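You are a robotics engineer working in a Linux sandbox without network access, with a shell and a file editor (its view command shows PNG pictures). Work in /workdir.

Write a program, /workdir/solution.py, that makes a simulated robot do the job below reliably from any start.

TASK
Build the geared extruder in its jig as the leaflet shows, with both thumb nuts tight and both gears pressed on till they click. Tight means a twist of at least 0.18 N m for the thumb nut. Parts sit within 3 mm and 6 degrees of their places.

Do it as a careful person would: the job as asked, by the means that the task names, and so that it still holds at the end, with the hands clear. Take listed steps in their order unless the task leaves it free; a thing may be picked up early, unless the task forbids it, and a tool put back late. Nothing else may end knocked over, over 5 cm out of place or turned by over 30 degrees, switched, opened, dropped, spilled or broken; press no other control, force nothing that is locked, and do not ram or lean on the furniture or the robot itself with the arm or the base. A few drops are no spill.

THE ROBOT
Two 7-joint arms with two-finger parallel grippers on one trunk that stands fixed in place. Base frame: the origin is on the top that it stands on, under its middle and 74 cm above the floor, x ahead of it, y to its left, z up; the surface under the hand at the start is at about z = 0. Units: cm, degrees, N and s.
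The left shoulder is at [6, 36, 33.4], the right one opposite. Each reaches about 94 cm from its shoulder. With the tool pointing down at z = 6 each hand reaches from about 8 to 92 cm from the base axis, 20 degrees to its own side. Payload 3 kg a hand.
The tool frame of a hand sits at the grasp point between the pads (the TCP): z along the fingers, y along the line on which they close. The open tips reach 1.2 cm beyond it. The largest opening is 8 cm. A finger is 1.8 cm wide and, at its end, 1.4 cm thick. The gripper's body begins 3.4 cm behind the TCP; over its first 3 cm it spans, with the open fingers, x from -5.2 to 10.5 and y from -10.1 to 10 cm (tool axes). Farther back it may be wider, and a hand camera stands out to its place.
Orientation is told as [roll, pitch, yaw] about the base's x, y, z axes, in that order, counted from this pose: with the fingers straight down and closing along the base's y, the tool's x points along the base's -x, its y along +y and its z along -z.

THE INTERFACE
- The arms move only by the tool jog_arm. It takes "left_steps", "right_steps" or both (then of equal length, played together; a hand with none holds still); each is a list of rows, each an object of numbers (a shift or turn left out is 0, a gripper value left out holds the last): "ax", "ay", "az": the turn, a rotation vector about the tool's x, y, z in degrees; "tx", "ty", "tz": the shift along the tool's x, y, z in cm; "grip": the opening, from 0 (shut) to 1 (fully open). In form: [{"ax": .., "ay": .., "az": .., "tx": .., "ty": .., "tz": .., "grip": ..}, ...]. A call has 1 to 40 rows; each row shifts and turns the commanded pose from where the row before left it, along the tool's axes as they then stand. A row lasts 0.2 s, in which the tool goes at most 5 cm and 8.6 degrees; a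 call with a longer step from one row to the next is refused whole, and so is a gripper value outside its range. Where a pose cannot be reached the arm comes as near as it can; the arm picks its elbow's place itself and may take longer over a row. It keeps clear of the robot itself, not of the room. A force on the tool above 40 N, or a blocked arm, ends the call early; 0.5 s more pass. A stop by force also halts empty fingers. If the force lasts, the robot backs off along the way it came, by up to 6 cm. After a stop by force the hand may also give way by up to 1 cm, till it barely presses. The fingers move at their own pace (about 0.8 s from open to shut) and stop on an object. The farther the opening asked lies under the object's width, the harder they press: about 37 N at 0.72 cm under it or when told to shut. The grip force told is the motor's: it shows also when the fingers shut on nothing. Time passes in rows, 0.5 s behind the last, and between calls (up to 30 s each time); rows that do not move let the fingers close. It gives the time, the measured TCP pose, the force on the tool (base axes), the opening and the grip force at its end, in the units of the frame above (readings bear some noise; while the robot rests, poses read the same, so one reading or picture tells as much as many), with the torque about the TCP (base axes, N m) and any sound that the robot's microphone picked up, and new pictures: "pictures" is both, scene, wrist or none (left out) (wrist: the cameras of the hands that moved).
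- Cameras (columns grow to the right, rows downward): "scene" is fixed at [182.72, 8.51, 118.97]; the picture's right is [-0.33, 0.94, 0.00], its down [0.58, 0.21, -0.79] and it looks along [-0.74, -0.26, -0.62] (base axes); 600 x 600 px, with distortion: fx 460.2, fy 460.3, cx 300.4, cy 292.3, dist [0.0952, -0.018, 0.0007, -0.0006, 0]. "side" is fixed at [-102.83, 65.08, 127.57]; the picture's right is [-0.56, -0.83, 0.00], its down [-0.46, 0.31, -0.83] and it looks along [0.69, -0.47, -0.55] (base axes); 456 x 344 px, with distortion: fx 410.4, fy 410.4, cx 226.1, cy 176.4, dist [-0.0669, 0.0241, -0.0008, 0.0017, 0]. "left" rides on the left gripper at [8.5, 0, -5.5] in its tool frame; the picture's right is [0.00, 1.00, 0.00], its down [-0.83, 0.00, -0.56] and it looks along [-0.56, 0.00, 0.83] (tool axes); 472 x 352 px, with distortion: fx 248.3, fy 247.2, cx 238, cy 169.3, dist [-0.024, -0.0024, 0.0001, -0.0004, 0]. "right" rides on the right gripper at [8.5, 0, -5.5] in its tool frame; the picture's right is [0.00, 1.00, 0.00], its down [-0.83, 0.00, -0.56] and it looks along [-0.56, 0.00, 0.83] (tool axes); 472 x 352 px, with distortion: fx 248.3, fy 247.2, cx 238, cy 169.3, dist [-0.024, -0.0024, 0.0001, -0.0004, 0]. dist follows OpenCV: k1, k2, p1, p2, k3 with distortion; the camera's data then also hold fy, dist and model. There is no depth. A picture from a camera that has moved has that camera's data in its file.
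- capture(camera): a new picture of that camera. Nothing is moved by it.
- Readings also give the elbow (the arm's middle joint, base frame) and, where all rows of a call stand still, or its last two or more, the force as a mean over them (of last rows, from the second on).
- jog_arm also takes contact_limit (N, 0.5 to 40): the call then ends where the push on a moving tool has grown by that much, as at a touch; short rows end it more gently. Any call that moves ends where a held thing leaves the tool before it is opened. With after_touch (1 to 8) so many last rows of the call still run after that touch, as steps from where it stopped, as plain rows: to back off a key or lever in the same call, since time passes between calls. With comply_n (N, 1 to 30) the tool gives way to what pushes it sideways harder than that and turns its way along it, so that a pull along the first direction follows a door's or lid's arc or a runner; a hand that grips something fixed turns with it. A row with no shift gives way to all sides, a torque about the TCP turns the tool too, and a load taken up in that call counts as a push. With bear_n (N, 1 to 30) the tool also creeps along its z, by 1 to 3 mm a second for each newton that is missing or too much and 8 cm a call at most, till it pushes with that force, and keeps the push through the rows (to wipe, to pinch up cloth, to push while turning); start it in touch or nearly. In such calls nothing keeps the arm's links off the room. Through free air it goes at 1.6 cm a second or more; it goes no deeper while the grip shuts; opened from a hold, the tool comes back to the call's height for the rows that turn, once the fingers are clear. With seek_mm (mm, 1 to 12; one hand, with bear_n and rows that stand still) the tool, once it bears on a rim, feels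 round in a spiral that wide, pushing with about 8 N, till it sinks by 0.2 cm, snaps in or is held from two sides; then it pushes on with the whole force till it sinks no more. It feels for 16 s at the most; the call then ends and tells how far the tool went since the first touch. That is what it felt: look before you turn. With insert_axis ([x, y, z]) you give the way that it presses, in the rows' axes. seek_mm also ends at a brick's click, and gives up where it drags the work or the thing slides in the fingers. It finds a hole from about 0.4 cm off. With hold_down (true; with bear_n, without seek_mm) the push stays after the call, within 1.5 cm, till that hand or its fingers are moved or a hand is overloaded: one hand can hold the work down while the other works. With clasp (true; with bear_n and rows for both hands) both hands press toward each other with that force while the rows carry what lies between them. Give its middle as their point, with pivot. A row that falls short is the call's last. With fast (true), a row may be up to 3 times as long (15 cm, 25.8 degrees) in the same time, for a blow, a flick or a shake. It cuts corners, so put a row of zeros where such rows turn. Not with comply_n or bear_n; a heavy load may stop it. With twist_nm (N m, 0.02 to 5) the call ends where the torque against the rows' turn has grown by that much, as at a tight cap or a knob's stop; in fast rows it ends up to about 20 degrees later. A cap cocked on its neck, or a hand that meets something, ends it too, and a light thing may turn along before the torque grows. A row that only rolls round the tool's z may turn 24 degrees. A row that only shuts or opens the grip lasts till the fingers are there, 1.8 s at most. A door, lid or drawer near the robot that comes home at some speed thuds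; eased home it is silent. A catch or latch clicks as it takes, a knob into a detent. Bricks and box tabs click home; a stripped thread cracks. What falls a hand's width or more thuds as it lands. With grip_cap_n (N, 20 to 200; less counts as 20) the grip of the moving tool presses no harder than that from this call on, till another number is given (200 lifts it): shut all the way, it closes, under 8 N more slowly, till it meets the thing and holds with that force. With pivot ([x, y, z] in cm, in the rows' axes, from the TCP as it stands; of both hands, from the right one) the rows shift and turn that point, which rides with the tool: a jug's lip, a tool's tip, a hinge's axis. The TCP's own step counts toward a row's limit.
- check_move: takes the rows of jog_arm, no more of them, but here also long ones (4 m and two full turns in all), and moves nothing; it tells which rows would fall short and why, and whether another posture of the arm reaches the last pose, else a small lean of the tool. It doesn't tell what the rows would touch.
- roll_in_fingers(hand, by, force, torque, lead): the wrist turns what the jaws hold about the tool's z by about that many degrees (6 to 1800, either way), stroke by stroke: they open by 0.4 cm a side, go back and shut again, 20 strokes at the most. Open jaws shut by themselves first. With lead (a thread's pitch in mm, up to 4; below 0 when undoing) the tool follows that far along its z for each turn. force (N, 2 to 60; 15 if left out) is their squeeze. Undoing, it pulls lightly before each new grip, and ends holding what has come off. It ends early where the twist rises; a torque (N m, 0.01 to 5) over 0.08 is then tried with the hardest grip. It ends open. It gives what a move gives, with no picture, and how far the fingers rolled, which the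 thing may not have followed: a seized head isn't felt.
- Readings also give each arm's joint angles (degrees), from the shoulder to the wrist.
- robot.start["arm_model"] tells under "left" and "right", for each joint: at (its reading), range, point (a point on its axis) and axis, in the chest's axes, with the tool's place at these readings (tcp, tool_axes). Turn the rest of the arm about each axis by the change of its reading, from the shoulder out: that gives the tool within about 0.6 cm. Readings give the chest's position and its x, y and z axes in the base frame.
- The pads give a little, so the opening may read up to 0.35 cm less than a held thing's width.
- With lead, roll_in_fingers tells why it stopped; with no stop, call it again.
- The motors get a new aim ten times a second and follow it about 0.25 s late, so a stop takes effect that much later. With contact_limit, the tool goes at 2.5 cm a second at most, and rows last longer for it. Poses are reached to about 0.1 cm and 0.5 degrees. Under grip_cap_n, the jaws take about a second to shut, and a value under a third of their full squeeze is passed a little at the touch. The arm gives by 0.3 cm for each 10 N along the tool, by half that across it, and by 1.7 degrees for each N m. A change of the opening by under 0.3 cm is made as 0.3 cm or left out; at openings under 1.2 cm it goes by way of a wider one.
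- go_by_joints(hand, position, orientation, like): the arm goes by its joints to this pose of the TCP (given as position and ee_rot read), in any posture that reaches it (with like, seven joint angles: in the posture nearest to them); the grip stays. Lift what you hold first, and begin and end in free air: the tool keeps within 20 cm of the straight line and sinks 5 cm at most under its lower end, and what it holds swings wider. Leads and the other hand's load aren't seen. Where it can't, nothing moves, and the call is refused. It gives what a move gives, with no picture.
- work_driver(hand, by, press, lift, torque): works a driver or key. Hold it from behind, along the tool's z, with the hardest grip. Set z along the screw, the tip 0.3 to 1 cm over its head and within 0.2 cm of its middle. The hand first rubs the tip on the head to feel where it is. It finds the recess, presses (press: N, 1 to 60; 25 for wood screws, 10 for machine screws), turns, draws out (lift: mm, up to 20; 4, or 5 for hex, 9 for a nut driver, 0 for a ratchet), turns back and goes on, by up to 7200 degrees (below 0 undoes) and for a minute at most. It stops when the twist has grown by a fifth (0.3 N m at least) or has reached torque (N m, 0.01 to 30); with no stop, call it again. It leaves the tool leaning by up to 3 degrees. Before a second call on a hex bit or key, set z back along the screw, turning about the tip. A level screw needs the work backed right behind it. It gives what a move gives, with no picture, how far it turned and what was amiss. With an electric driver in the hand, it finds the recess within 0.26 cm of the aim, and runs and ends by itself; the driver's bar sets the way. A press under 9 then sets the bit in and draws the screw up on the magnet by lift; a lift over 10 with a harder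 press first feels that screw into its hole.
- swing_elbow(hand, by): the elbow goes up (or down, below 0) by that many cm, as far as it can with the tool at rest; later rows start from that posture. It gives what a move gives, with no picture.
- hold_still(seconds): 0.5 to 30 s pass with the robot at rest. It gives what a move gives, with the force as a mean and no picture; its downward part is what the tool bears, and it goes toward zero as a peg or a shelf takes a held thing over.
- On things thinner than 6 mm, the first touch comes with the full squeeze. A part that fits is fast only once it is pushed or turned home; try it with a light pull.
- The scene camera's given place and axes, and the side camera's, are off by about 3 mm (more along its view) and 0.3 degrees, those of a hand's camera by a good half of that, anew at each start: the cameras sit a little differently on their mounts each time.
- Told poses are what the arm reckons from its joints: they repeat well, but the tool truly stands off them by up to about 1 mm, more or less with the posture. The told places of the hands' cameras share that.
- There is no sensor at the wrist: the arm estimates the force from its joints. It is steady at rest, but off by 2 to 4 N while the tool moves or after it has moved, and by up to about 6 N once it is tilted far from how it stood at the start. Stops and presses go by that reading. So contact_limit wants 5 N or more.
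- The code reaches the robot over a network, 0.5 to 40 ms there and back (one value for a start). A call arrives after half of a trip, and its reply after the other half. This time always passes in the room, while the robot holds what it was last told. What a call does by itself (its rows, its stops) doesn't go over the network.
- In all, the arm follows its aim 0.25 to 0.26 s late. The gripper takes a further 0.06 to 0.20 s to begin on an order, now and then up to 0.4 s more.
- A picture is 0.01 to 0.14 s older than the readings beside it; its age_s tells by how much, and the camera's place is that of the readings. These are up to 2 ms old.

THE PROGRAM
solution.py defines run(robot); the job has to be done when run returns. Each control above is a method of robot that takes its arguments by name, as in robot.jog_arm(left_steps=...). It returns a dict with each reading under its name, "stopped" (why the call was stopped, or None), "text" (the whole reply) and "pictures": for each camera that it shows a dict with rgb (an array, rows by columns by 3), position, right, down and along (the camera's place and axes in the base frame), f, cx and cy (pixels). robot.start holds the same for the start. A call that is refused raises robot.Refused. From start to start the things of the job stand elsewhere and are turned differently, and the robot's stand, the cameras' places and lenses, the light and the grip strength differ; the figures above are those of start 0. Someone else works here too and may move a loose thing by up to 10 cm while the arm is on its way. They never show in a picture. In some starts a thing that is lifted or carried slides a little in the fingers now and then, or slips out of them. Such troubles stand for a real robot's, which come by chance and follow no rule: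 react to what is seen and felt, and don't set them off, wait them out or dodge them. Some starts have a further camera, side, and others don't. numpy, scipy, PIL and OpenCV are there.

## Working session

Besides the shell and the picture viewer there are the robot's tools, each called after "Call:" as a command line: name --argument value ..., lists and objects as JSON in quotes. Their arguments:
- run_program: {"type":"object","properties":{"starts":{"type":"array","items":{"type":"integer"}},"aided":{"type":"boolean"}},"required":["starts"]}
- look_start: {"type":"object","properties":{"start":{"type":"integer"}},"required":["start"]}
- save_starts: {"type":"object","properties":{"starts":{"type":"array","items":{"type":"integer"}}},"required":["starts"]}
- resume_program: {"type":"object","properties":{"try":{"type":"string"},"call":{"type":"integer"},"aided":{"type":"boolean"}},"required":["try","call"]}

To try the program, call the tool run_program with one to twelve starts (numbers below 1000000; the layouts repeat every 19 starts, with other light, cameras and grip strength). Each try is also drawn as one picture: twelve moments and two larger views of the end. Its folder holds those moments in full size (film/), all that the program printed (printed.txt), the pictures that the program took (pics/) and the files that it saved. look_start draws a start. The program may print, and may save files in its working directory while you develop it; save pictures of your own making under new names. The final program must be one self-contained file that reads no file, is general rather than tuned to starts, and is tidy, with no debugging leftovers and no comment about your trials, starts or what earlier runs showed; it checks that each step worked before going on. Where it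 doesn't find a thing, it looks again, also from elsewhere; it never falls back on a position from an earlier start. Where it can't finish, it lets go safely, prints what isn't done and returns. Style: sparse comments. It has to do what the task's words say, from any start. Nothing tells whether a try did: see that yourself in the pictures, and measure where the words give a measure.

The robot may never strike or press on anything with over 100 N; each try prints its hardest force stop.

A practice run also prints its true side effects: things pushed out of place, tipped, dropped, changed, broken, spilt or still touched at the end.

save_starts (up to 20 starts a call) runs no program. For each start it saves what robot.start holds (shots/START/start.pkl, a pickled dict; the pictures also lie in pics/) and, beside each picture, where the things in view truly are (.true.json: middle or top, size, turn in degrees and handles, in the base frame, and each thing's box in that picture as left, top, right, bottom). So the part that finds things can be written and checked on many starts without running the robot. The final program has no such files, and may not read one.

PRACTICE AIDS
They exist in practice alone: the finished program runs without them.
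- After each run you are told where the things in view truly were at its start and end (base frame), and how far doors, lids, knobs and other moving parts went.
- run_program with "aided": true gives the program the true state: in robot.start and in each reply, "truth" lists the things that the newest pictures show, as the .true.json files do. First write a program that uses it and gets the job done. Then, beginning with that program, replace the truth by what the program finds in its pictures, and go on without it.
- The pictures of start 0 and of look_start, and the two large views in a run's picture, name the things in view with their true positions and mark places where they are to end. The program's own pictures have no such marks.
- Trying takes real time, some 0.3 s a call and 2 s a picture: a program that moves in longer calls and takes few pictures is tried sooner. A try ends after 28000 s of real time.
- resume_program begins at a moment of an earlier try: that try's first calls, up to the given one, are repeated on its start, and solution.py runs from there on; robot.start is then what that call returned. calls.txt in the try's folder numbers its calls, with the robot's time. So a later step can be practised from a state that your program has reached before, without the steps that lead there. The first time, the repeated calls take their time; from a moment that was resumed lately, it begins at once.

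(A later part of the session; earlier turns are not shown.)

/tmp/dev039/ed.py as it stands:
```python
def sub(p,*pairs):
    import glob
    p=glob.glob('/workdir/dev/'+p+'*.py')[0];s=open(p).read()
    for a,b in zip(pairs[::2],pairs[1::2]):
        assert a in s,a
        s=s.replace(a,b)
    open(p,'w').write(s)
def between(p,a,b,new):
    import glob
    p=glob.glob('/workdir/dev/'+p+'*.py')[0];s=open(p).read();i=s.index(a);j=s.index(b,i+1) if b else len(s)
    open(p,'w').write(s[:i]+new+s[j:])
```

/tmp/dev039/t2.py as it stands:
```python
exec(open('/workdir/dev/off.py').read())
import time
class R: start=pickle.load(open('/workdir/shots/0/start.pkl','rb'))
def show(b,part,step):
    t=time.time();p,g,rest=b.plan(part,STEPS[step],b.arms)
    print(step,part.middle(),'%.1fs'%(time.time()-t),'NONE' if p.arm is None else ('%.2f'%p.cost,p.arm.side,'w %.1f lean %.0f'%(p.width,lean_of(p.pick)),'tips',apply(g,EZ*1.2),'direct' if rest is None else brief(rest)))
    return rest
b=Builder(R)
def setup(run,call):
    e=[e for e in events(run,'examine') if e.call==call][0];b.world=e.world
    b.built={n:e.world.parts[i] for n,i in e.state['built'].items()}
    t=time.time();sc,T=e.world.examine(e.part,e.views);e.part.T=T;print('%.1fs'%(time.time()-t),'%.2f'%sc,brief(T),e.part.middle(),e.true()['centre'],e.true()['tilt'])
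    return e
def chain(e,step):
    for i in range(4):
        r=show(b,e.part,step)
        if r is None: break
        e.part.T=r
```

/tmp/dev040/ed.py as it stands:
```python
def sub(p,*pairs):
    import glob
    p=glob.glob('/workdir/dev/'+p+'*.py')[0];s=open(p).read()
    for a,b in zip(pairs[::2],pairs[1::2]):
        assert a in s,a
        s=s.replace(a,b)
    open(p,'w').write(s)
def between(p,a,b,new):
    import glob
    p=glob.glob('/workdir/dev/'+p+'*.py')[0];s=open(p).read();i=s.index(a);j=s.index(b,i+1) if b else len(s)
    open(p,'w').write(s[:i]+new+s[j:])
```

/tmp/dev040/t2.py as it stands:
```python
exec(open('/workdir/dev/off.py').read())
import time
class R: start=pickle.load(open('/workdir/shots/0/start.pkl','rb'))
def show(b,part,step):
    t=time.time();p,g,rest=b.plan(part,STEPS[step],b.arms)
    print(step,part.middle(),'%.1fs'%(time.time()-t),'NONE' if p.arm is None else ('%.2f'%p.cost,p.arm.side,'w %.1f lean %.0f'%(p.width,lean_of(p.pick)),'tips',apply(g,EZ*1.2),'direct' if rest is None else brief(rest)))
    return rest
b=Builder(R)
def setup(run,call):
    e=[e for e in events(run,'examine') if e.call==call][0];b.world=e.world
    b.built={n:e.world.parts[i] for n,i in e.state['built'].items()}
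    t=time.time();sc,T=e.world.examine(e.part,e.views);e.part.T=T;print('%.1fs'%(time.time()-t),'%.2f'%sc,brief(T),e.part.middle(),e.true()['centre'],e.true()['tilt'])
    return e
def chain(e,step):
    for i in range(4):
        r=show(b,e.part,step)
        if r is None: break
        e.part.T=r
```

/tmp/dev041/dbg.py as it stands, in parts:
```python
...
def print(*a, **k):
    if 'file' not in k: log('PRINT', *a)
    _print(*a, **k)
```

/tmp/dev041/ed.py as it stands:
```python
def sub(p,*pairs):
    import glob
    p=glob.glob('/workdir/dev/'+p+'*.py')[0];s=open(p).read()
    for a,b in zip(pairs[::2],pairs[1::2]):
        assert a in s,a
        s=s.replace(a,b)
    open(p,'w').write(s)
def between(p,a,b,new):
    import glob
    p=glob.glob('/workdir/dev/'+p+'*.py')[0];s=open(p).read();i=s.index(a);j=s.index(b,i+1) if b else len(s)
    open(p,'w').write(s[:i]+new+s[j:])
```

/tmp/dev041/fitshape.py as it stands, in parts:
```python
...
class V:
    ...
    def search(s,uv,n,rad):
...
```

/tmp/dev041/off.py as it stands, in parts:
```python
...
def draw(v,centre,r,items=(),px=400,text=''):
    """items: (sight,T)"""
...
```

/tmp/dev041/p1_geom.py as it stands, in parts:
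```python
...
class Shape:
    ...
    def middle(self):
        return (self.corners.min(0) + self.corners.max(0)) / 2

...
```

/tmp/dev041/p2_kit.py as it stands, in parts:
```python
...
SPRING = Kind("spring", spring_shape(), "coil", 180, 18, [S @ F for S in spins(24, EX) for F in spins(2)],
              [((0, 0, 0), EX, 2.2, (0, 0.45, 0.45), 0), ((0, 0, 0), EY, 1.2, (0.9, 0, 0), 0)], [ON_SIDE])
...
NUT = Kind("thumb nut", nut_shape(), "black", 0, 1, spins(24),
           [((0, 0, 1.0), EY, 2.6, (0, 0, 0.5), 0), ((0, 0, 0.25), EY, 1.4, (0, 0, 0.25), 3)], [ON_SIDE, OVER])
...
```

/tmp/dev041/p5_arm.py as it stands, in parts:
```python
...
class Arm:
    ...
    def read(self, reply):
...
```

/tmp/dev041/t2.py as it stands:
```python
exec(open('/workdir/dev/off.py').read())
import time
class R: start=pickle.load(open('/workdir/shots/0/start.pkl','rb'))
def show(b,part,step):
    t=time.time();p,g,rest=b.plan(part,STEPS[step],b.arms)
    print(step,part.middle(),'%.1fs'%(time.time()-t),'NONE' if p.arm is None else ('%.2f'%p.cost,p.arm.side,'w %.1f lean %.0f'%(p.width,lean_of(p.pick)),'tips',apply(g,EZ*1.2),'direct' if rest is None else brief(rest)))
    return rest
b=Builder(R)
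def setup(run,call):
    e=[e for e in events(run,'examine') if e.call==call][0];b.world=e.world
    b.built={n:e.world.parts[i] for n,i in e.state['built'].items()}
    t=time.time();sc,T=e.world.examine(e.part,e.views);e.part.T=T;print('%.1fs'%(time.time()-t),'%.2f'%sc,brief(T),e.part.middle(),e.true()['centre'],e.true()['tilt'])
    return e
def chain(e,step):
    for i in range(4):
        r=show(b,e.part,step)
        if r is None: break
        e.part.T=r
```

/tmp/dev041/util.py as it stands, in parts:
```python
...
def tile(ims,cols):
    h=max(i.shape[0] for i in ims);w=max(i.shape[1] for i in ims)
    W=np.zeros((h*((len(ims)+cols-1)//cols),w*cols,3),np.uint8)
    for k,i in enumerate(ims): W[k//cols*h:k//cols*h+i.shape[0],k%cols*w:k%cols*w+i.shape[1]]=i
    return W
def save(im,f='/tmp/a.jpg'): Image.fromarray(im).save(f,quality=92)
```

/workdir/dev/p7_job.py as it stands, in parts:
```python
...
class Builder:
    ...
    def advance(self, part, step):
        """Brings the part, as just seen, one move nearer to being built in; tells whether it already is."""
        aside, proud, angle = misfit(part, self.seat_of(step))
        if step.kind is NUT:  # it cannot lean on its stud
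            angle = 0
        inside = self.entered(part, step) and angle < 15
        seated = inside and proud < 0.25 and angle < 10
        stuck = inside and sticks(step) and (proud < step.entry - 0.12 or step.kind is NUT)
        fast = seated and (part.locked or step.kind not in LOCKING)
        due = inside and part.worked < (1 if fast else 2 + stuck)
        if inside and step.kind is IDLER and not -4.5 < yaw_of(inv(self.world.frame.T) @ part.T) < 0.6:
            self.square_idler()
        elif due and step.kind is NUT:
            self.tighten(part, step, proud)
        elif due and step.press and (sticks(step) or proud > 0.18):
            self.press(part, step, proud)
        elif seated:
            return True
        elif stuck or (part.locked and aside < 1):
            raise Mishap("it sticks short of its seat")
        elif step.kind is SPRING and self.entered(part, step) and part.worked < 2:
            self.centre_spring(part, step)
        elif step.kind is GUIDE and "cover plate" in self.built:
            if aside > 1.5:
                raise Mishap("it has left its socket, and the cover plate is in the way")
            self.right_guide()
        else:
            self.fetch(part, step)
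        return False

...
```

```bash
cd /workdir && cat dev/p2_kit.py
```

```text
# ---------------------------------------------------------------- the kit
# The kit's axes: origin under the frame's middle, x toward the motor's end, y toward FRONT.

BOARD = 0.8
DECK, POST_TOP, STUD_TOP, COVER_TOP = 2.2, 4.4, 5.65, 5.0
MOTOR_X, SHAFT_X, STUDS_X = 3.19, -1.31, (-6.52, 6.61)
PIVOT, SOCKET, IDLER_PIN = (-3.71, -2.1), (-1.81, 2.25), (0.32, 2.1)
ALONG_X, ALONG_Y = pose(R=rot(EY * 90)), pose(R=rot(EX * -90))


def frame_shape():
    s = Shape(0.2)
    s.box(-7.77, 0.97, -2.96, 2.96, 0, DECK, edges="")
    s.box(5.41, 7.77, -2.96, 2.96, 0, DECK, edges="")
    for y in (-2.96, 2.21):
        s.box(0.9, 5.5, y, y + 0.75, 0, DECK, edges="")
    s.box(0.9, 5.5, -2.3, 2.3, 0, 0.5, edges="")
    s.loop(level(rectangle(-7.77, 7.77, -2.96, 2.96), DECK))
    s.loop(level(rectangle(0.97, 5.41, -2.21, 2.21), DECK))
    s.cylinder(1.495, DECK, 2.6, SHAFT_X, edges="t")
    s.ring(1.235, 2.6, SHAFT_X)
    x, y = SOCKET
    s.box(x - 0.93, x + 0.93, y - 0.73, y + 0.73, DECK, 2.71, edges="t")
    s.loop(level(rectangle(x - 0.77, x + 0.77, y - 0.57, y + 0.57), 2.71))
    for x in STUDS_X:
        s.cylinder(0.795, DECK, POST_TOP, x)
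        s.cylinder(0.3, POST_TOP, STUD_TOP, x, edges="s")
    s.cylinder(0.3, DECK, 3.55, *PIVOT, edges="s")
    s.cylinder(0.2, 3.55, 3.7, *PIVOT, edges="t")
    s.box(-7.27, -6.88, 1.2, 2.82, DECK, 3.24, edges="ts")
    for y in (1.24, 2.77):
        s.box(-6.88, -5.06, y - 0.08, y + 0.08, DECK, 2.61, edges="t")
    return s


def board_shape():
    s = Shape(0.5)
    s.box(-34, 34, -24.5, 9.5, -BOARD, 0, edges="t")
    for x0, x1, y0, y1 in ((13.9, 19.1, -1.6, 3.6), (21.4, 23.6, -17.9, -16.1)):
        for wall in ((x0, x1, y0, y0 + 0.3), (x0, x1, y1 - 0.3, y1), (x0, x0 + 0.3, y0, y1), (x1 - 0.3, x1, y0, y1)):
            s.box(*wall, 0, 0.45, edges="t")
    s.box(21.2, 22.8, 0.3, 1.7, 0, 0.9, edges="t")
    for y in (3.2, -2.6):
        s.box(26.2, 29.6, y - 0.35, y + 0.35, 0, 0.8, edges="t")
    for x in (-4.4, 4.4):
        s.box(x - 0.4, x + 0.4, -17.8, -12.2, 0, 1.0, edges="t")
    for x in (-8.45, 6.1):
        for y in (-3.65, 1.6):
            s.box(x, x + 2.35, y, y + 2.05, 0, 0.7, edges="")
    s.cylinder(0.89, 0, 0.9, 16.5, -9)
    for x in (22.5, 28):
        s.cylinder(0.6, 0, 0.8, x, -9)
        s.cylinder(0.3, 0.8, 1.4, x, -9)
    for x, y in ((-23.5, 2), (-16.5, 2), (-16.5, -6), (-24, -14)):
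        s.cylinder(0.28, 0, 0.6, x, y)
    return s


def leaflet_shape():
    """Origin at the middle of its lower edge; it leans back toward -y."""
    s = Shape(0.6)
    slope = pose(R=rot(EX * -62))
    s.box(-21, 21, -29.7, 0, -0.4, 0, at=slope, edges="t")
    s.box(-24, 24, -29.6, -0.1, -0.4, -0.1, at=slope, edges="")  # a margin: its ends are seldom in view
    return s


def finger_shape(gap):
    """The fingers, in the tool's axes."""
    s = Shape()
    for turn in spins(2):
        at = turn @ pose(EY * gap / 2, np.c_[EY, EZ, EX])
        s.box(0, 1.5, -0.55, 1.2, -0.9, 0.9, at=at, edges="")
        s.prism(np.array([[0.8, -3.4], [2.7, -3.4], [2.7, -2], [1.5, -0.2], [0.5, -0.5]]), -1.05, 1.05, at, "")
    return s


def motor_shape():
    s = Shape()
    a, c = 1.99, 1.86
    outline = np.array([[a, -c], [a, c], [c, a], [-c, a], [-a, c], [-a, -c], [-c, -a], [c, -a]])
    s.prism(outline, 0.06, 0.95, edges="b")
    s.prism(outline, 0.95, 3.05, tint=True)
    s.prism(outline, 3.05, 3.76, edges="t")
    s.cylinder(1.08, 3.76, 4.04, edges="t")
    s.cylinder(0.245, 4.04, 6.35, edges="ts")
    for x, y in rectangle(-1.55, 1.55, -1.55, 1.55):
        s.ring(0.13, 3.87, x, y)
    return s


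def bearing_shape():
    s = Shape(0.12)
    s.cylinder(1.19, 0, 0.8)
    s.cylinder(0.98, -0.004, 0.804, edges="", tint=True)
    s.cylinder(0.6, -0.008, 0.808, edges="")
    for z in (0, 0.8):
        for radius in (0.98, 0.6, 0.39):
            s.ring(radius, z)
    return s


def shaft_shape():
    s = Shape(0.1)
    s.cylinder(0.385, 0, 0.9, edges="bs")
    s.cylinder(0.6, 0.9, 1.9, tint=True)
    s.cylinder(0.385, 1.9, 4.8, edges="ts")
    return s


def idler_shape():
    s = Shape(0.12)
    s.box(-0.7, 0.7, -0.69, 6.4, 0, 0.8, tint=True)
    s.box(-0.7, 0.58, 5.3, 6.38, 0.8, 1.99, edges="ts", tint=True)
    s.cylinder(0.372, 0.8, 1.7, *IDLER_PIN, edges="bs")
    s.cylinder(0.3, 1.7, 1.82, *IDLER_PIN, edges="t")
    for z in (0, 0.8):
        s.ring(0.325, z)
    return s


def guide_shape():
    s = Shape(0.1)
    s.box(-0.7, 0.7, -0.5, 0.5, 0, 2.0, tint=True)
    fitting = shifted(ALONG_Y, (-0.25, 0, 1.24))
    s.cylinder(0.44, 0.5, 1.15, at=fitting, edges="s")
    s.cylinder(0.32, 1.15, 1.53, at=fitting, edges="ts", tint=True)
    return s


def spring_shape():
    s = Shape(0.1)
    s.cylinder(0.55, -1.0, 1.0, at=ALONG_X, tint=True)
    return s


def cover_shape():
    s = Shape(0.2)
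    s.box(-7.8, 7.8, -2.2, 2.2, 0, 0.6)
    for x, radius in ((STUDS_X[0], 0.37), (STUDS_X[1], 0.37), (SHAFT_X, 0.47), (MOTOR_X, 1.2)):
        s.cylinder(radius, 0, 0.6, x, edges="t")
    return s


def nut_shape():
    s = Shape(0.12)
    s.cylinder(0.7, 0, 0.5, edges="bs", tint=True)
    s.cylinder(1.3, 0.5, 1.5, tint=True)
    for z in (0, 1.5):
        s.ring(0.32, z)
    return s


def gear_shape(teeth, root, tip, hub, bore):
    s = Shape(0.13)
    s.cylinder(root, 0, 1.0, edges="", tint=True)
    s.cylinder(hub, 1.0, 2.1, edges="ts", tint=True)
    for z in (0, 2.1):
        s.ring(bore, z)
    tooth = np.array([[root - 0.03, -0.19], [tip, -0.05], [tip, 0.05], [root - 0.03, 0.19]])
    for i in range(teeth):
        at = pose(yaw=360 * i / teeth)
        s.prism(tooth, 0, 1.0, at, edges="", tint=True)
        for z, flank in product((0, 1.0), (tooth[:2], tooth[2:])):
            s.line(*apply(at, level(flank, z)))
    return s


def spins(n, axis=EZ):
    return [pose(R=rot(axis * 360 * i / n)) for i in range(n)]


class Kind:
    """A kind of part. A grip is (middle, closing axis, width, half sizes of the gripped faces, cost)."""

    def __init__(self, name, shape, colour, period=360, yaws=24, alike=None, grips=(), fallen=(), squat=True):
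        self.name, self.shape, self.colour, self.grips = name, shape, colour, grips
        self.sure = 0.3 if any(shape.tinted) else 0.2
        self.period, self.alike = period, alike or spins(1)
        self.upright = [rot(EZ * period * i / yaws) for i in range(yaws)]
        self.rests = [np.eye(3)] + [rot(turn) for turn in fallen]
        self.leans = [rot(S[:3, 0] * 15) for S in spins(4)] if squat else []  # from these it falls back to rest
        self.fallen = [S[:3, :3] @ rest for rest in self.rests[1:] for S in spins(24)]

    def tilt(self, T, other):
        """The angle between the part's main axis in two poses."""
        axis = 0 if self.colour == "coil" else 2
        return min(angle_between((T @ S)[:3, axis], other[:3, axis]) for S in self.alike)

    def levelled(self, T):
        """The nearest pose in which the part would rest on a level surface."""
        ups = [(T @ S)[:3, :3] @ rest.T @ EZ for S in self.alike for rest in self.rests]
        return turned(self.shape, T, swing(max(ups, key=lambda up: up[2]), EZ) @ T[:3, :3])


ON_SIDE, OVER = EY * 90, EY * 180
FRAME = Kind("frame", frame_shape(), "grey", yaws=72)
KIT_BOARD = Kind("board", board_shape(), None)
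LEAFLET = Kind("leaflet", leaflet_shape(), None)
MOTOR = Kind("motor", motor_shape(), "black", 90, 9, spins(4),
             [((0, 0, 2.8), EY, 4.2, (0.9, 0, 0.95), 0)]
             + [((0, 0, 5.5), S[:3, 1], 0.5, (0, 0, 0.8), 5) for S in spins(16)[:4]], [ON_SIDE])
BEARING = Kind("bearing", bearing_shape(), "red", 0, 1,
               [S @ F for S in spins(24) for F in (pose(), pose(EZ * 0.8, rot(OVER)))],
               [((0, 0, 0.4), EY, 2.4, (0, 0, 0.4), 0)], [ON_SIDE])
SHAFT = Kind("drive shaft", shaft_shape(), "yellow", 0, 1, spins(24),
             [((0, 0, 3.6), EY, 0.77, (0, 0, 0.9), 0), ((0, 0, 1.4), EY, 1.2, (0, 0, 0.5), 3)], [ON_SIDE], squat=False)
IDLER = Kind("idler arm", idler_shape(), "red", 360, 36, None,
             [((0, 0, 0.4), EX, 1.4, (0, 0.7, 0.4), 0), ((0, 2.6, 0.4), EX, 1.4, (0, 0.9, 0.4), 0.3),
              ((-0.06, 5.85, 1.4), EY, 1.1, (0.6, 0, 0.6), 1.5), ((0, 2.85, 0.4), EY, 7.1, (0.7, 0, 0.4), 4)],
             [ON_SIDE, -ON_SIDE, OVER])
GUIDE = Kind("filament guide", guide_shape(), "green and blue", 360, 24, None,
             [((0, 0, 1.4), EX, 1.4, (0, 0.5, 0.6), 0), ((0, 0, 0.6), EX, 1.4, (0, 0.5, 0.6), 0.5),
              ((-0.25, 0.55, 1.25), EY, 2.1, (0.3, 0, 0.3), 1.0)]
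             + [((-0.25, 1.0, 1.24), S[:3, 0], 0.85, (0, 0.4, 0), 6) for S in spins(8, EY)[:4]],
             [ON_SIDE, -ON_SIDE, EX * 90, OVER, EX * -36, EX * -157])
SPRING = Kind("spring", spring_shape(), "coil", 180, 18, [S @ F for S in spins(24, EX) for F in spins(2)],
              [((0, 0, 0), EX, 2.2, (0, 0.45, 0.45), 0), ((0, 0, 0), EY, 1.2, (0.9, 0, 0), 0)], [ON_SIDE])
COVER = Kind("cover plate", cover_shape(), "clear", 360, 72, None,
             [((x, 0, 0.3), EY, 4.4, (0.9, 0, 0.3), 0.4 * abs(x)) for x in (0.6, -4, 4, -6.6, 6.6)], squat=False)
NUT = Kind("thumb nut", nut_shape(), "black", 0, 1, spins(24),
           [((0, 0, 1.0), EY, 2.6, (0, 0, 0.5), 0), ((0, 0, 0.25), EY, 1.4, (0, 0, 0.25), 3)], [ON_SIDE, OVER])
PINION = Kind("small gear", gear_shape(11, 0.88, 1.28, 0.75, 0.26), "yellow", 360 / 11, 4, spins(11),
              [((0, 0, 1.55), EY, 1.5, (0, 0, 0.55), 0), ((0, 0, 0.5), EY, 2.5, (0, 0, 0.5), 3)], [ON_SIDE, OVER])
WHEEL = Kind("large gear", gear_shape(34, 3.17, 3.58, 1.2, 0.395), "orange", 360 / 34, 4, spins(34),
             [((0, 0, 1.55), EY, 2.4, (0, 0, 0.55), 0), ((0, 0, 0.5), EY, 7.15, (0, 0, 0.5), 4)], [ON_SIDE, OVER])


class Body:
    def __init__(self, kind, T, shape=None):
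        self.kind, self.shape, self.T = kind, shape or kind.shape, T
        self.seat = None  # its pose in the kit's axes, once it is built in
        self.placed = False  # whether it was put in by a grip whose width told which side is up
        self.worked = 0  # how often it was pressed or tightened where it is
        self.locked = False  # whether it has clicked home or withstood the twist

    def middle(self):
        return apply(self.T, self.shape.middle())
```

```bash
cd /workdir && cat > /tmp/sp.py <<'E'
exec(open('/workdir/dev/t2.py').read())
ims=[]
for call in (238,278,320):
    e=setup('041_start158',call)
    for v in e.views:
        ims.append(draw(v,e.part.middle(),45,[],px=330,text=str(call)))
save(tile(ims,3) if True else ims)
E
grep -n "def tile" -A8 dev/util.py; grep -n "def save" -A4 dev/util.py; python3 /tmp/sp.py
```

```text
25:def tile(ims,cols):
26-    h=max(i.shape[0] for i in ims);w=max(i.shape[1] for i in ims)
27-    W=np.zeros((h*((len(ims)+cols-1)//cols),w*cols,3),np.uint8)
28-    for k,i in enumerate(ims): W[k//cols*h:k//cols*h+i.shape[0],k%cols*w:k%cols*w+i.shape[1]]=i
29-    return W
30-def save(im,f='/tmp/a.jpg'): Image.fromarray(im).save(f,quality=92)
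30:def save(im,f='/tmp/a.jpg'): Image.fromarray(im).save(f,quality=92)
4.4s 0.57 [42.11  8.17  3.58] yaw 1.6 tilt 14.4 [42.11  8.17  3.58] [42.0, 8.2, 3.6] 34
4.7s 0.58 [42.03  8.15  3.52] yaw 1.8 tilt 11.7 [42.03  8.15  3.52] [42.0, 8.2, 3.6] 34
5.0s 0.57 [41.98  8.12  3.41] yaw -0.0 tilt 75.0 [41.98  8.12  3.41] [42.0, 8.2, 3.6] 34
```

View /tmp/a.jpg

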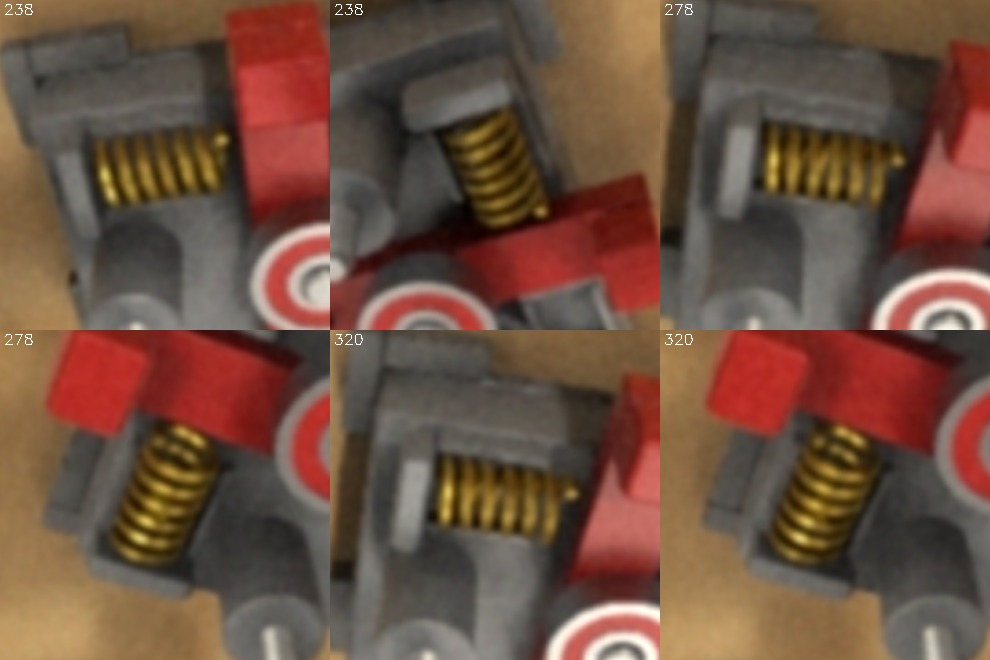

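```bash
cd /workdir && for d in runs/03[2-8]_start* runs/041_start*; do f=$d/log.txt; [ -f $f ] && grep -A1 "ex spring" $f | grep -v '^--' | paste - - | grep MISFIT | python3 -c "
import sys,re
for l in sys.stdin:
    m=re.search(r'true \[([^\]]*)\].*MISFIT \[([^\]]*)\]',l)
    if m:
        t=[float(x) for x in m.group(1).split()];f=[float(x) for x in m.group(2).split()]
        if f[0]<0.8: print('$d'[5:],t[2],*f)
"; done > /tmp/spr.txt; wc -l /tmp/spr.txt; awk '$2>3.65' /tmp/spr.txt | sort -k4 -g | head -30; echo; awk '$2<=3.65{print $4}' /tmp/spr.txt | sort -g | awk '{a[NR]=$1}END{print a[1],a[int(NR*.1)],a[int(NR*.5)],a[int(NR*.9)],a[NR]}'; awk '$2<=3.65 && $5>7' /tmp/spr.txt
```

```text
0 /tmp/spr.txt

    
```

```bash
cd /workdir && ls runs | tail -40 | tr '\n' ' '; ls runs/041_start158; grep -n "spring" runs/041_start158/log.txt | head -10; cat dev/l.py
```

```text
038_start80 038_start85 038_start87 038_start88 039_start112 039_start113 039_start114 039_start115 039_start116 039_start117 039_start118 039_start119 039_start120 039_start121 039_start122 039_start123 040_start124 040_start125 040_start126 040_start127 040_start128 040_start129 040_start130 040_start131 040_start132 040_start137 040_start138 040_start150 041_start126 041_start151 041_start152 041_start153 041_start154 041_start155 041_start156 041_start157 041_start158 041_start159 041_start160 041_start161 calls.txt
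d027_ex.jpg
d029_tr.jpg
d035_ld.jpg
d037_ld.jpg
d037_tr.jpg
d046_ex.jpg
d046_tr.jpg
d051_ex.jpg
d053_tr.jpg
d059_ld.jpg
d061_ld.jpg
d061_tr.jpg
d071_ex.jpg
d071_tr.jpg
d084_ex.jpg
d084_tr.jpg
d088_ex.jpg
d090_tr.jpg
d096_ld.jpg
d098_ld.jpg
d098_tr.jpg
d107_ex.jpg
d107_tr.jpg
d111_ex.jpg
d113_tr.jpg
d119_ld.jpg
d121_ld.jpg
d131_ex.jpg
d133_tr.jpg
d140_ld.jpg
d142_ld.jpg
d142_tr.jpg
d151_ex.jpg
d151_tr.jpg
d165_ex.jpg
d167_tr.jpg
d173_ld.jpg
d175_ld.jpg
d175_tr.jpg
d185_ex.jpg
d185_tr.jpg
d198_ex.jpg
d198_tr.jpg
d202_ex.jpg
d202_tr.jpg
d214_ex.jpg
d214_tr.jpg
d219_ex.jpg
d221_tr.jpg
d227_ld.jpg
d229_ld.jpg
d229_tr.jpg
d238_ex.jpg
d238_tr.jpg
d258_ex.jpg
d258_tr.jpg
d278_ex.jpg
d278_tr.jpg
d285_ex.jpg
d285_tr.jpg
d292_ex.jpg
d292_tr.jpg
d299_ex.jpg
d299_tr.jpg
d306_ex.jpg
d306_tr.jpg
d313_ex.jpg
d313_tr.jpg
d320_ex.jpg
d320_tr.jpg
d324_ex.jpg
d326_tr.jpg
d332_ld.jpg
d334_ld.jpg
d334_tr.jpg
d343_ex.jpg
d343_tr.jpg
d347_ex.jpg
d350_tr.jpg
d356_ld.jpg
d358_ld.jpg
d358_tr.jpg
d367_ex.jpg
d367_tr.jpg
d372_ex.jpg
d374_tr.jpg
d380_ld.jpg
d382_ld.jpg
d382_tr.jpg
d393_ex.jpg
d393_tr.jpg
d444_ex.jpg
d444_tr.jpg
d449_ex.jpg
d451_tr.jpg
d457_ld.jpg
d466_ex.jpg
d468_tr.jpg
d474_ld.jpg
d476_ld.jpg
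d476_tr.jpg
d488_ex.jpg
d488_tr.jpg
d535_ex.jpg
d535_tr.jpg
d539_ex.jpg
d539_tr.jpg
d543_ex.jpg
d545_tr.jpg
d551_ld.jpg
d553_ld.jpg
d553_tr.jpg
d562_ex.jpg
d562_tr.jpg
d575_ex.jpg
d575_tr.jpg
d580_ex.jpg
d582_tr.jpg
d588_ld.jpg
d590_ld.jpg
d590_tr.jpg
d600_ex.jpg
d600_tr.jpg
d613_ex.jpg
d613_tr.jpg
d617_ex.jpg
d617_tr.jpg
events.pkl
film
film.png
log.txt
pics
printed.txt
solution.py
state022.pkl
state035.pkl
state042.pkl
state046.pkl
state059.pkl
state067.pkl
state080.pkl
state084.pkl
state096.pkl
state103.pkl
state107.pkl
state127.pkl
state140.pkl
state147.pkl
state151.pkl
state173.pkl
state181.pkl
state194.pkl
state198.pkl
state210.pkl
state214.pkl
state227.pkl
state234.pkl
state254.pkl
state274.pkl
state281.pkl
state288.pkl
state295.pkl
state302.pkl
state309.pkl
state316.pkl
state320.pkl
state332.pkl
state339.pkl
state343.pkl
state356.pkl
state363.pkl
state367.pkl
state380.pkl
state389.pkl
state440.pkl
state444.pkl
state457.pkl
state461.pkl
state474.pkl
state484.pkl
state531.pkl
state535.pkl
state539.pkl
state551.pkl
state558.pkl
state571.pkl
state575.pkl
state588.pkl
state596.pkl
state609.pkl
state613.pkl
state618.pkl
11:[22 40] spot spring 0.71 [61.81 0.21 1.51] yaw 177.0 tilt 14.0
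139:[214 512] === STEP 6 spring real 848
141:[219 531] examine spring 0.69 [61.83 0.25 1.37] yaw 173.4 tilt 0.0 | true [61.8 0.2 1.4] yaw -6.0 tilt 11 err [0.03 0.05 -0.03]
143:[221 536] track spring 0.48 moved [0.01 -0. -0.] 0.0
153:[238 569] examine spring 0.57 [42.11 8.17 3.58] yaw 1.6 tilt 14.4 | true [42.0 8.2 3.6] yaw 0.0 tilt 34 err [0.11 -0.03 -0.02]
155:[238 569] >> centre_spring
162:[258 609] examine spring 0.60 [42.01 8.14 3.52] yaw 1.4 tilt 12.6 | true [42.0 8.2 3.6] yaw 0.0 tilt 34 err [0.01 -0.06 -0.08]
164:[258 609] >> centre_spring
171:[278 652] examine spring 0.58 [42.03 8.15 3.52] yaw 1.8 tilt 11.7 | true [42.0 8.2 3.6] yaw 0.0 tilt 34 err [0.03 -0.05 -0.08]
175:[278 652] PRINT spring: the fingers cannot get at it
"""l.py run [from to] [-v]: compact log"""
import sys,re
a=[x for x in sys.argv[1:] if x[0]!='-'];lo,hi=(int(a[1]),int(a[2])) if len(a)>1 else (0,1e9)
for l in open('/workdir/runs/%s/log.txt'%a[0].replace('_','_start')):
    m=re.match(r'\[(\d+) ',l)
    if m and not lo<=int(m[1])<=hi: continue
    l=re.sub(r" ?'stops so far': '[^']*'| ?'head pan,? tilt': \[.*?\]",'',l).replace(' {}','').replace("{'pictures': 'wrist'} ",'')
    l=re.sub(r"\] \{'(grip_cap_n|twist_nm|bear_n)': (200|20|0.25|0.4|12|21|5)\} p",'] p',l)
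    if re.match(r'\[\d+ \d+\] p \[',l): continue
    if '-v' not in sys.argv and re.match(r'\[\d+ \d+\] (settle|track|load|plan|swin)',l): continue
    l=re.sub(r'stopped in row (\d+) \(\w+ hand\): ',r'r\1 ',l);l=re.sub(r'( \(the readings.*?|; the commanded.*?)(?= p \[| \{)','',l)
    l=l.replace("' since the first touch': ",'').replace("'",'').replace('the torque grew by the amount asked','TWIST').replace('the force on the tool passed its limit at','FORCE').replace(' tilt 0.0','').replace('examine','ex')
    print(re.sub(r'^\[(\d+) \d+\]',r'\1',l.rstrip())[:210])
```

```bash
cd /workdir && for d in runs/03[0-8]_start* runs/041_start*; do f=$d/log.txt; [ -f $f ] && grep -A1 "examine spring" $f | grep -v '^--' | paste - - | grep MISFIT | python3 -c "
import sys,re
for l in sys.stdin:
    m=re.search(r'true \[([^\]]*)\].*MISFIT \[([^\]]*)\]',l)
    if m:
        t=[float(x) for x in m.group(1).split()];f=[float(x) for x in m.group(2).split()]
        if f[0]<0.8: print('$d'[5:],t[2],*f)
"; done > /tmp/spr.txt; wc -l /tmp/spr.txt; echo "not seated (true z, aside, proud, angle)"; awk '$2>3.65' /tmp/spr.txt | sort -k4 -g | head -14; echo seated proud quantiles; awk '$2<=3.65{print $4}' /tmp/spr.txt | sort -g | awk '{a[NR]=$1}END{print NR, a[1],a[int(NR*.1)],a[int(NR*.5)],a[int(NR*.9)],a[NR]}'; awk '$2<=3.65 && $5>7' /tmp/spr.txt
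```

```text
78 /tmp/spr.txt
not seated (true z, aside, proud, angle)
035_start66 4.0 0.27 0.37 31.73
seated proud quantiles
77 -0.31 -0.2 -0.1 0.05 0.21
030_start22 3.6 0.01 -0.09 9.83
035_start64 3.6 0.04 -0.08 8.47
035_start65 3.6 0.13 0.01 8.47
035_start66 3.6 0.13 0.21 22.65
035_start67 3.6 0.03 0.05 11.96
038_start80 3.6 0.09 0.01 8.07
041_start154 3.6 0.15 -0.14 7.09
041_start158 3.6 0.1 -0.02 13.44
041_start158 3.6 0.16 -0.08 11.61
041_start158 3.6 0.14 -0.07 11.84
041_start158 3.6 0.13 -0.08 10.29
041_start158 3.6 0.14 -0.09 11.32
041_start158 3.6 0.13 -0.12 11.18
041_start158 3.6 0.16 -0.13 11.42
041_start158 3.6 0.13 -0.09 10.53
041_start160 3.6 0.11 0.05 11.14
```

```bash
cd /workdir && python3 - <<'E'
exec(open('dev/ed.py').read())
sub('p7',"""        if step.kind is NUT:  # it cannot lean on its stud
            angle = 0
""","""        if step.kind is NUT or (step.kind is SPRING and proud < 0.12):  # it has no room to lean
            angle = 0
""")
E
grep -n "PRINT" runs/041_start160/log.txt; n=$(grep "PRINT spring" runs/041_start160/log.txt | head -1 | sed 's/\[\([0-9]*\) .*/\1/'); python3 dev/l.py 041_160 $((n-22)) $((n+8)) -v | cut -c1-190
```

```text
174:[265 684] PRINT spring: the fingers met something on their way down
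323:[554 1476] PRINT The extruder is built.
324:[554 1476] PRINT built 12
244 load gap 2.07 score 0.49 change [-0.03 0. 0.09] [-0. 15. 0.] | true [42.2 8.0 6.6] yaw -179.0 tilt 17 err [0.01 -0.04 -0.02]
244 track frame 0.63 moved [-0.02 0.08 -0.] 0.1
245 settle [-2 2 0 3]
246 TOUCH p [42.13 8.57 5.5] F [0.6 0.0 -1.4] Tz 0.03 gap 2.07
246 inserted None at [0.02 -0.01 0.75] yaw 0.3 tilt 0.2
253 track frame 0.56 moved [0.01 0.01 -0.] 0.1
253 ex spring 0.52 [42.21 8.06 3.65] yaw -5.3 tilt 26.2 | true [42.1 8.0 3.6] yaw 180.0 tilt 32 err [0.11 0.06 0.05]
253 MISFIT [0.11 0.05 11.14] kit [-5.51 1.94 2.85] yaw -5.3 tilt 26.2
253 >> centre_spring
253 >> square_idler
256 settle [6 -4 5 1]
257 settle [3 4 2 1]
264 settle [3 -2 -1 2]
265 TOUCH p [42.3 8.32 6.38] F [0.9 -0.3 0.8] Tz 0.01 gap 3.6
265 settle [9 1 93 2]
265 PRINT spring: the fingers met something on their way down
265 >> recover
272 track frame 0.55 moved [0.01 -0.02 -0.] 0.0
272 ex spring 0.61 [42.2 7.93 3.54] yaw -0.5 | true [42.1 8.0 3.6] yaw 180.0 tilt 32 err [0.1 -0.07 -0.06]
272 MISFIT [0.17 -0.06 0.5] kit [-5.53 1.84 2.74] yaw -0.5
272 === STEP 7 filament guide real 1253
272 plan 0.81 left gap 2.8 yaw 52 lean 0 direct
```

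```bash
cd /workdir && sed -n 1,196p dev/p5_arm.py
```

```text
# ---------------------------------------------------------------- the arms

CAMERA = np.array([8.5, 0, -5.5])
GAZE = np.array([-0.56, 0, 0.83])
ROW = ("tx", "ty", "tz", "ax", "ay", "az")
UPPER_ARM, FOREARM = 32.7, 39.3
OPEN = 8.0
TOUCH = 6.0


class Mishap(Exception):
    """Something did not work, and can be tried again."""


def tool_axes(yaw, pitch=0.0):
    return rot(EZ * yaw) @ rot(EY * pitch) @ DOWN


def camera_pose(place, R):
    return pose(np.asarray(place, float) - R @ CAMERA, R)


def surface(x0, x1, y0, y1, z0, z1, step):
    """Points on the sides of a box in the tool's axes, and on its face toward the finger tips."""
    x, y, z = np.meshgrid(*(np.linspace(a, b, 2 + int((b - a) / step)) for a, b in ((x0, x1), (y0, y1), (z0, z1))))
    return np.stack([x, y, z], -1)[(x == x0) | (x == x1) | (y == y0) | (y == y1) | (z == z1)]


PALM = np.concatenate([surface(-2, 2, -10.2, 10.2, -3.6, -3.4, 0.9), surface(-3, 3, -10.3, 10.3, -9, -5, 2),
                       surface(-5.2, -2.9, -2, 2, -6, -4.3, 0.9), surface(7.2, 10.7, -2, 2, -8, -4.7, 0.9),
                       surface(-6, 7, -6, 6, -20, -10, 3), surface(-4.5, 4.5, -4.5, 4.5, -29, -21, 3)])


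@lru_cache(None)
def finger_points(width, gap):
    """Points on the room that the fingers take between these openings."""
    x, share, z = surface(-1, 1, 0, 2, -2.7, 1.2, 0.36).T
    back = ramp(z, 1.2, -2.2)
    y = width / 2 + share / 2 * ((gap - width) / 2 + 1.45 + 1.2 * back)
    half = np.c_[x * (0.87 + 0.18 * back), y, z]
    return np.r_[half, half * [1, -1, 1]]


def eased(n):
    """Shares of a way for about n rows that start and end gently."""
    rows = np.arange(int(np.ceil(n)) + 3 if n > 1 else 1 + int(3 * n))
    speed = np.minimum(np.minimum(rows + 1, rows[::-1] + 0.5), 3)
    return np.cumsum(speed) / speed.sum()


class Arm:
    def __init__(self, robot, side):
        self.robot, self.side = robot, side
        self.sign = 1 if side == "left" else -1
        self.shoulder = np.array([6, 36 * self.sign, 33.4])
        self.home = pose((50, 44 * self.sign, 34), DOWN)
        self.calibrated, self.woods = False, []
        self.load = self.held = self.width = None  # the part in the fingers, its pose in the tool's axes, its width
        self.clicked = False
        self.read(robot.start)
        self.posture = self.joints
        self.mount = inv(self.T) @ camera_of(robot.start["pictures"][side])

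    def read(self, reply):
        position, angles, self.gap = (reply[f"{self.side}_{k}"] for k in ("position", "ee_rot", "finger_gap"))
        self.T = pose(position, Rotation.from_euler("xyz", angles, degrees=True).as_matrix() @ DOWN)
        self.force, self.torque = (np.array(reply[f"{self.side}_{k}"]) for k in ("ft_force", "wrist_torque"))
        self.elbow, self.joints = reply[f"{self.side}_elbow"], reply[f"{self.side}_joint angles"]
        self.clicked |= any(sound in str(reply.get("heard")) for sound in ("snap", "click"))
        if self.load:
            self.load.T = self.T @ self.held
            if self.gap < max(self.width - 0.45, 0.1):
                self.load = None
                raise Mishap("it slipped out of the fingers")
        return reply

    def _wrist(self, tools):
        """The wrist's middle, and the direction from it to the hand's axis."""
        along = tools[..., :3, 2]
        out = tools[..., :3, 3] - 20.7 * along - self.shoulder
        across = unit(out - along * np.sum(out * along, -1)[..., None])
        return self.shoulder + out - 8.8 * across, across

    def twist(self, tools):
        """The last joint's angle from the middle of its range."""
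        x, y = (np.sum(self._wrist(tools)[1] * tools[..., :3, i], -1) for i in (0, 1))
        return wrap(np.degrees(np.arctan2(-y, -x)) + 45 * self.sign)

    def bend(self, tools):
        """How far the hand is bent inward and sideways from the forearm's line, with the elbow up."""
        out = self._wrist(tools)[0] - self.shoulder
        stretch, ahead = norm(out), unit(out * (1, 1, 0))
        corner = np.arccos(np.clip((stretch ** 2 + FOREARM ** 2 - UPPER_ARM ** 2) / (2 * stretch * FOREARM), -1, 1))
        forearm = np.degrees(np.arccos(-out[..., 2] / stretch) - corner) - 12
        along = tools[..., :3, 2]
        hand = np.degrees(np.arctan2(np.sum(along * ahead, -1), -along[..., 2]))
        return forearm - hand, np.degrees(np.arcsin(np.abs(np.cross(ahead, along)[..., 2]).clip(0, 1)))

    def strain(self, tools):
        """A cost that grows toward the limits of the arm, and is infinite beyond them."""
        wrist = self._wrist(tools)[0] - self.shoulder
        stretch, twist = norm(wrist), np.abs(self.twist(tools))
        elbow = (wrist[..., 2] + np.sqrt(np.maximum((UPPER_ARM + FOREARM) ** 2 - stretch ** 2, 0))) * 0.45
        inward, sideways = self.bend(tools)
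        crossing = norm((tools[..., :3, 3] - self.shoulder * (1, -1, 1))[..., :2])
        cost = (ramp(stretch, 68, 71) + 4 * ramp(stretch, 71, 71.8) + ramp(twist, 120, 150) + twist / 500
                + 1.5 * ramp(inward, 10, -15) + 2 * ramp(crossing, 34, 26))
        if self.side == "right":  # this arm reaches over the leaflet
            cost = cost + 3 * ramp(elbow, 2, -3)
        steady = (inward > -15) & (sideways < np.maximum(1.5, 1.3 * (inward - 5)))
        apart = (crossing > 22) & (tools[..., 1, 3] * self.sign > -24)
        return np.where((stretch < 71.8) & (stretch > 24) & (twist < 150) & steady & apart, cost, np.inf)

    def wrist_points(self, tools):
        wrist, across = self._wrist(tools)
        axis = np.cross(tools[:, :3, 2], across)
        grid = product(np.arange(-6, 12.1, 2), np.arange(-5, 5.1, 2))
        return np.stack([wrist + a * axis + b * across - 5.5 * EZ for a, b in grid], 1)

    def lifts(self, relief, tools, width, gap):
        """For each margin, how far the hand has to be raised from each pose to be clear."""
        bulk = np.concatenate([apply_each(tools, PALM), self.wrist_points(tools)], 1)
        return np.maximum(relief.lifts(apply_each(tools, finger_points(width, gap))), relief.lifts(bulk)[[3, 3, 3, 4, 4]])

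    def way(self, start, end, stride=3.5):
        """Poses along a way that curves round the shoulder, on which the hand turns as its last joint allows."""
        ends = []
        for T in (start, end):
            x, y, z = T[:3, 3] - self.shoulder
            bearing = np.degrees(np.arctan2(y, x))
            R = rot(-EZ * bearing) @ T[:3, :3]
            lean, about = swing(-EZ, R[:, 2]), self.twist(T) - 45 * self.sign
            ends.append(np.r_[np.hypot(x, y), z, bearing, about + wrap(yaw_of(lean.T @ R @ DOWN) - about), rotvec(lean)])
        change, most = ends[1] - ends[0], np.abs(ends).max(0)
        sweep = np.radians(abs(change[2]))
        length = norm(np.r_[change[:2], most[0] * sweep])
        angle = abs(change[2] + change[3]) + norm(change[4:]) + norm(most[4:]) * sweep
        return [pose(self.shoulder, yaw=bearing) @ pose((out, 0, z), rot(lean) @ tool_axes(yaw))
                for out, z, bearing, yaw, *lean in ends[0] + eased(max(length / stride, angle / 8))[:, None] * change]

    def raise_elbow(self):
        """Puts the elbow up again if it has wandered to a side."""
        out = unit(self._wrist(self.T)[0] - self.shoulder)
        aside = np.cross(out, self.elbow - self.shoulder)
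        if angle_between(np.cross(out, EZ), aside) > 22 and norm(aside) > 4:
            self.read(self.robot.swing_elbow(hand=self.side, by=30))

    def untangle(self):
        """Goes back to the usual posture if the wrist has flipped over."""
        if abs(self.joints[4]) > 90:
            self.rise(max(0, 34 - self.T[2, 3]), 3)
            self.read(self.robot.go_by_joints(hand=self.side, position=self.home[:3, 3].tolist(),
                                              orientation=[0, 0, 0], like=self.posture))

    def jog(self, rows, **options):
        return self.read(self.robot.jog_arm(**{f"{self.side}_steps": rows}, **options))

    def follow(self, poses, **options):
        steps = [inv(a) @ b for a, b in zip([self.T] + poses, poses)]
        rows = [dict(zip(ROW, np.r_[step[:3, 3], rotvec(step)].tolist())) for step in steps]
        for first in range(0, len(rows), 40):
            reply = self.jog(rows[first:first + 40], **options)
            if reply["stopped"]:
                break
        return reply

    def move(self, T, stride=3.5, **options):
        return self.follow(self.way(self.T, T, stride), **options)

    def feel(self, T, stride=0.4):
        """Moves slowly; tells whether it touched something on the way."""
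        return bool(self.move(T, stride, contact_limit=TOUCH)["stopped"])

    def off(self, T):
        return norm(self.T[:3, 3] - T[:3, 3]) + 0.03 * norm(rotvec(inv(self.T) @ T))

    def settle(self, T):
        """Goes slowly to a pose, in a second go if the first falls short; tells whether nothing was in the way."""
        return not any(self.off(T) > 0.14 and self.feel(T) for _ in range(2))

    def rise(self, by, stride=0.6):
        goal = shifted(self.T, EZ * by)
        if all(self.move(goal, stride)["stopped"] for _ in range(3)):
            raise Mishap("the hand cannot be raised")

    def grip(self, gap, **options):
        return self.jog([{"grip": float(np.clip(gap / OPEN, 0, 1))}, {}], **options)

    def look(self):
        picture = self.jog([{}], pictures="wrist")["pictures"][self.side]
        wood = wood_colour(picture["rgb"])
        if wood is not None:
            self.woods.append(wood)
        return View(picture, self.T, self.gap, self.mount, np.median(self.woods, 0) if self.woods else WOOD)
```

```bash
cd /workdir && python3 dev/mk.py final && python3 -c "import ast;ast.parse(open('solution.py').read())" && md5sum solution.py && cp solution.py /tmp/final042.py
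```

```text
1862 lines
loads; undefined: set()
5e73a2a04630f53e819dabd90537dfe7  solution.py
```

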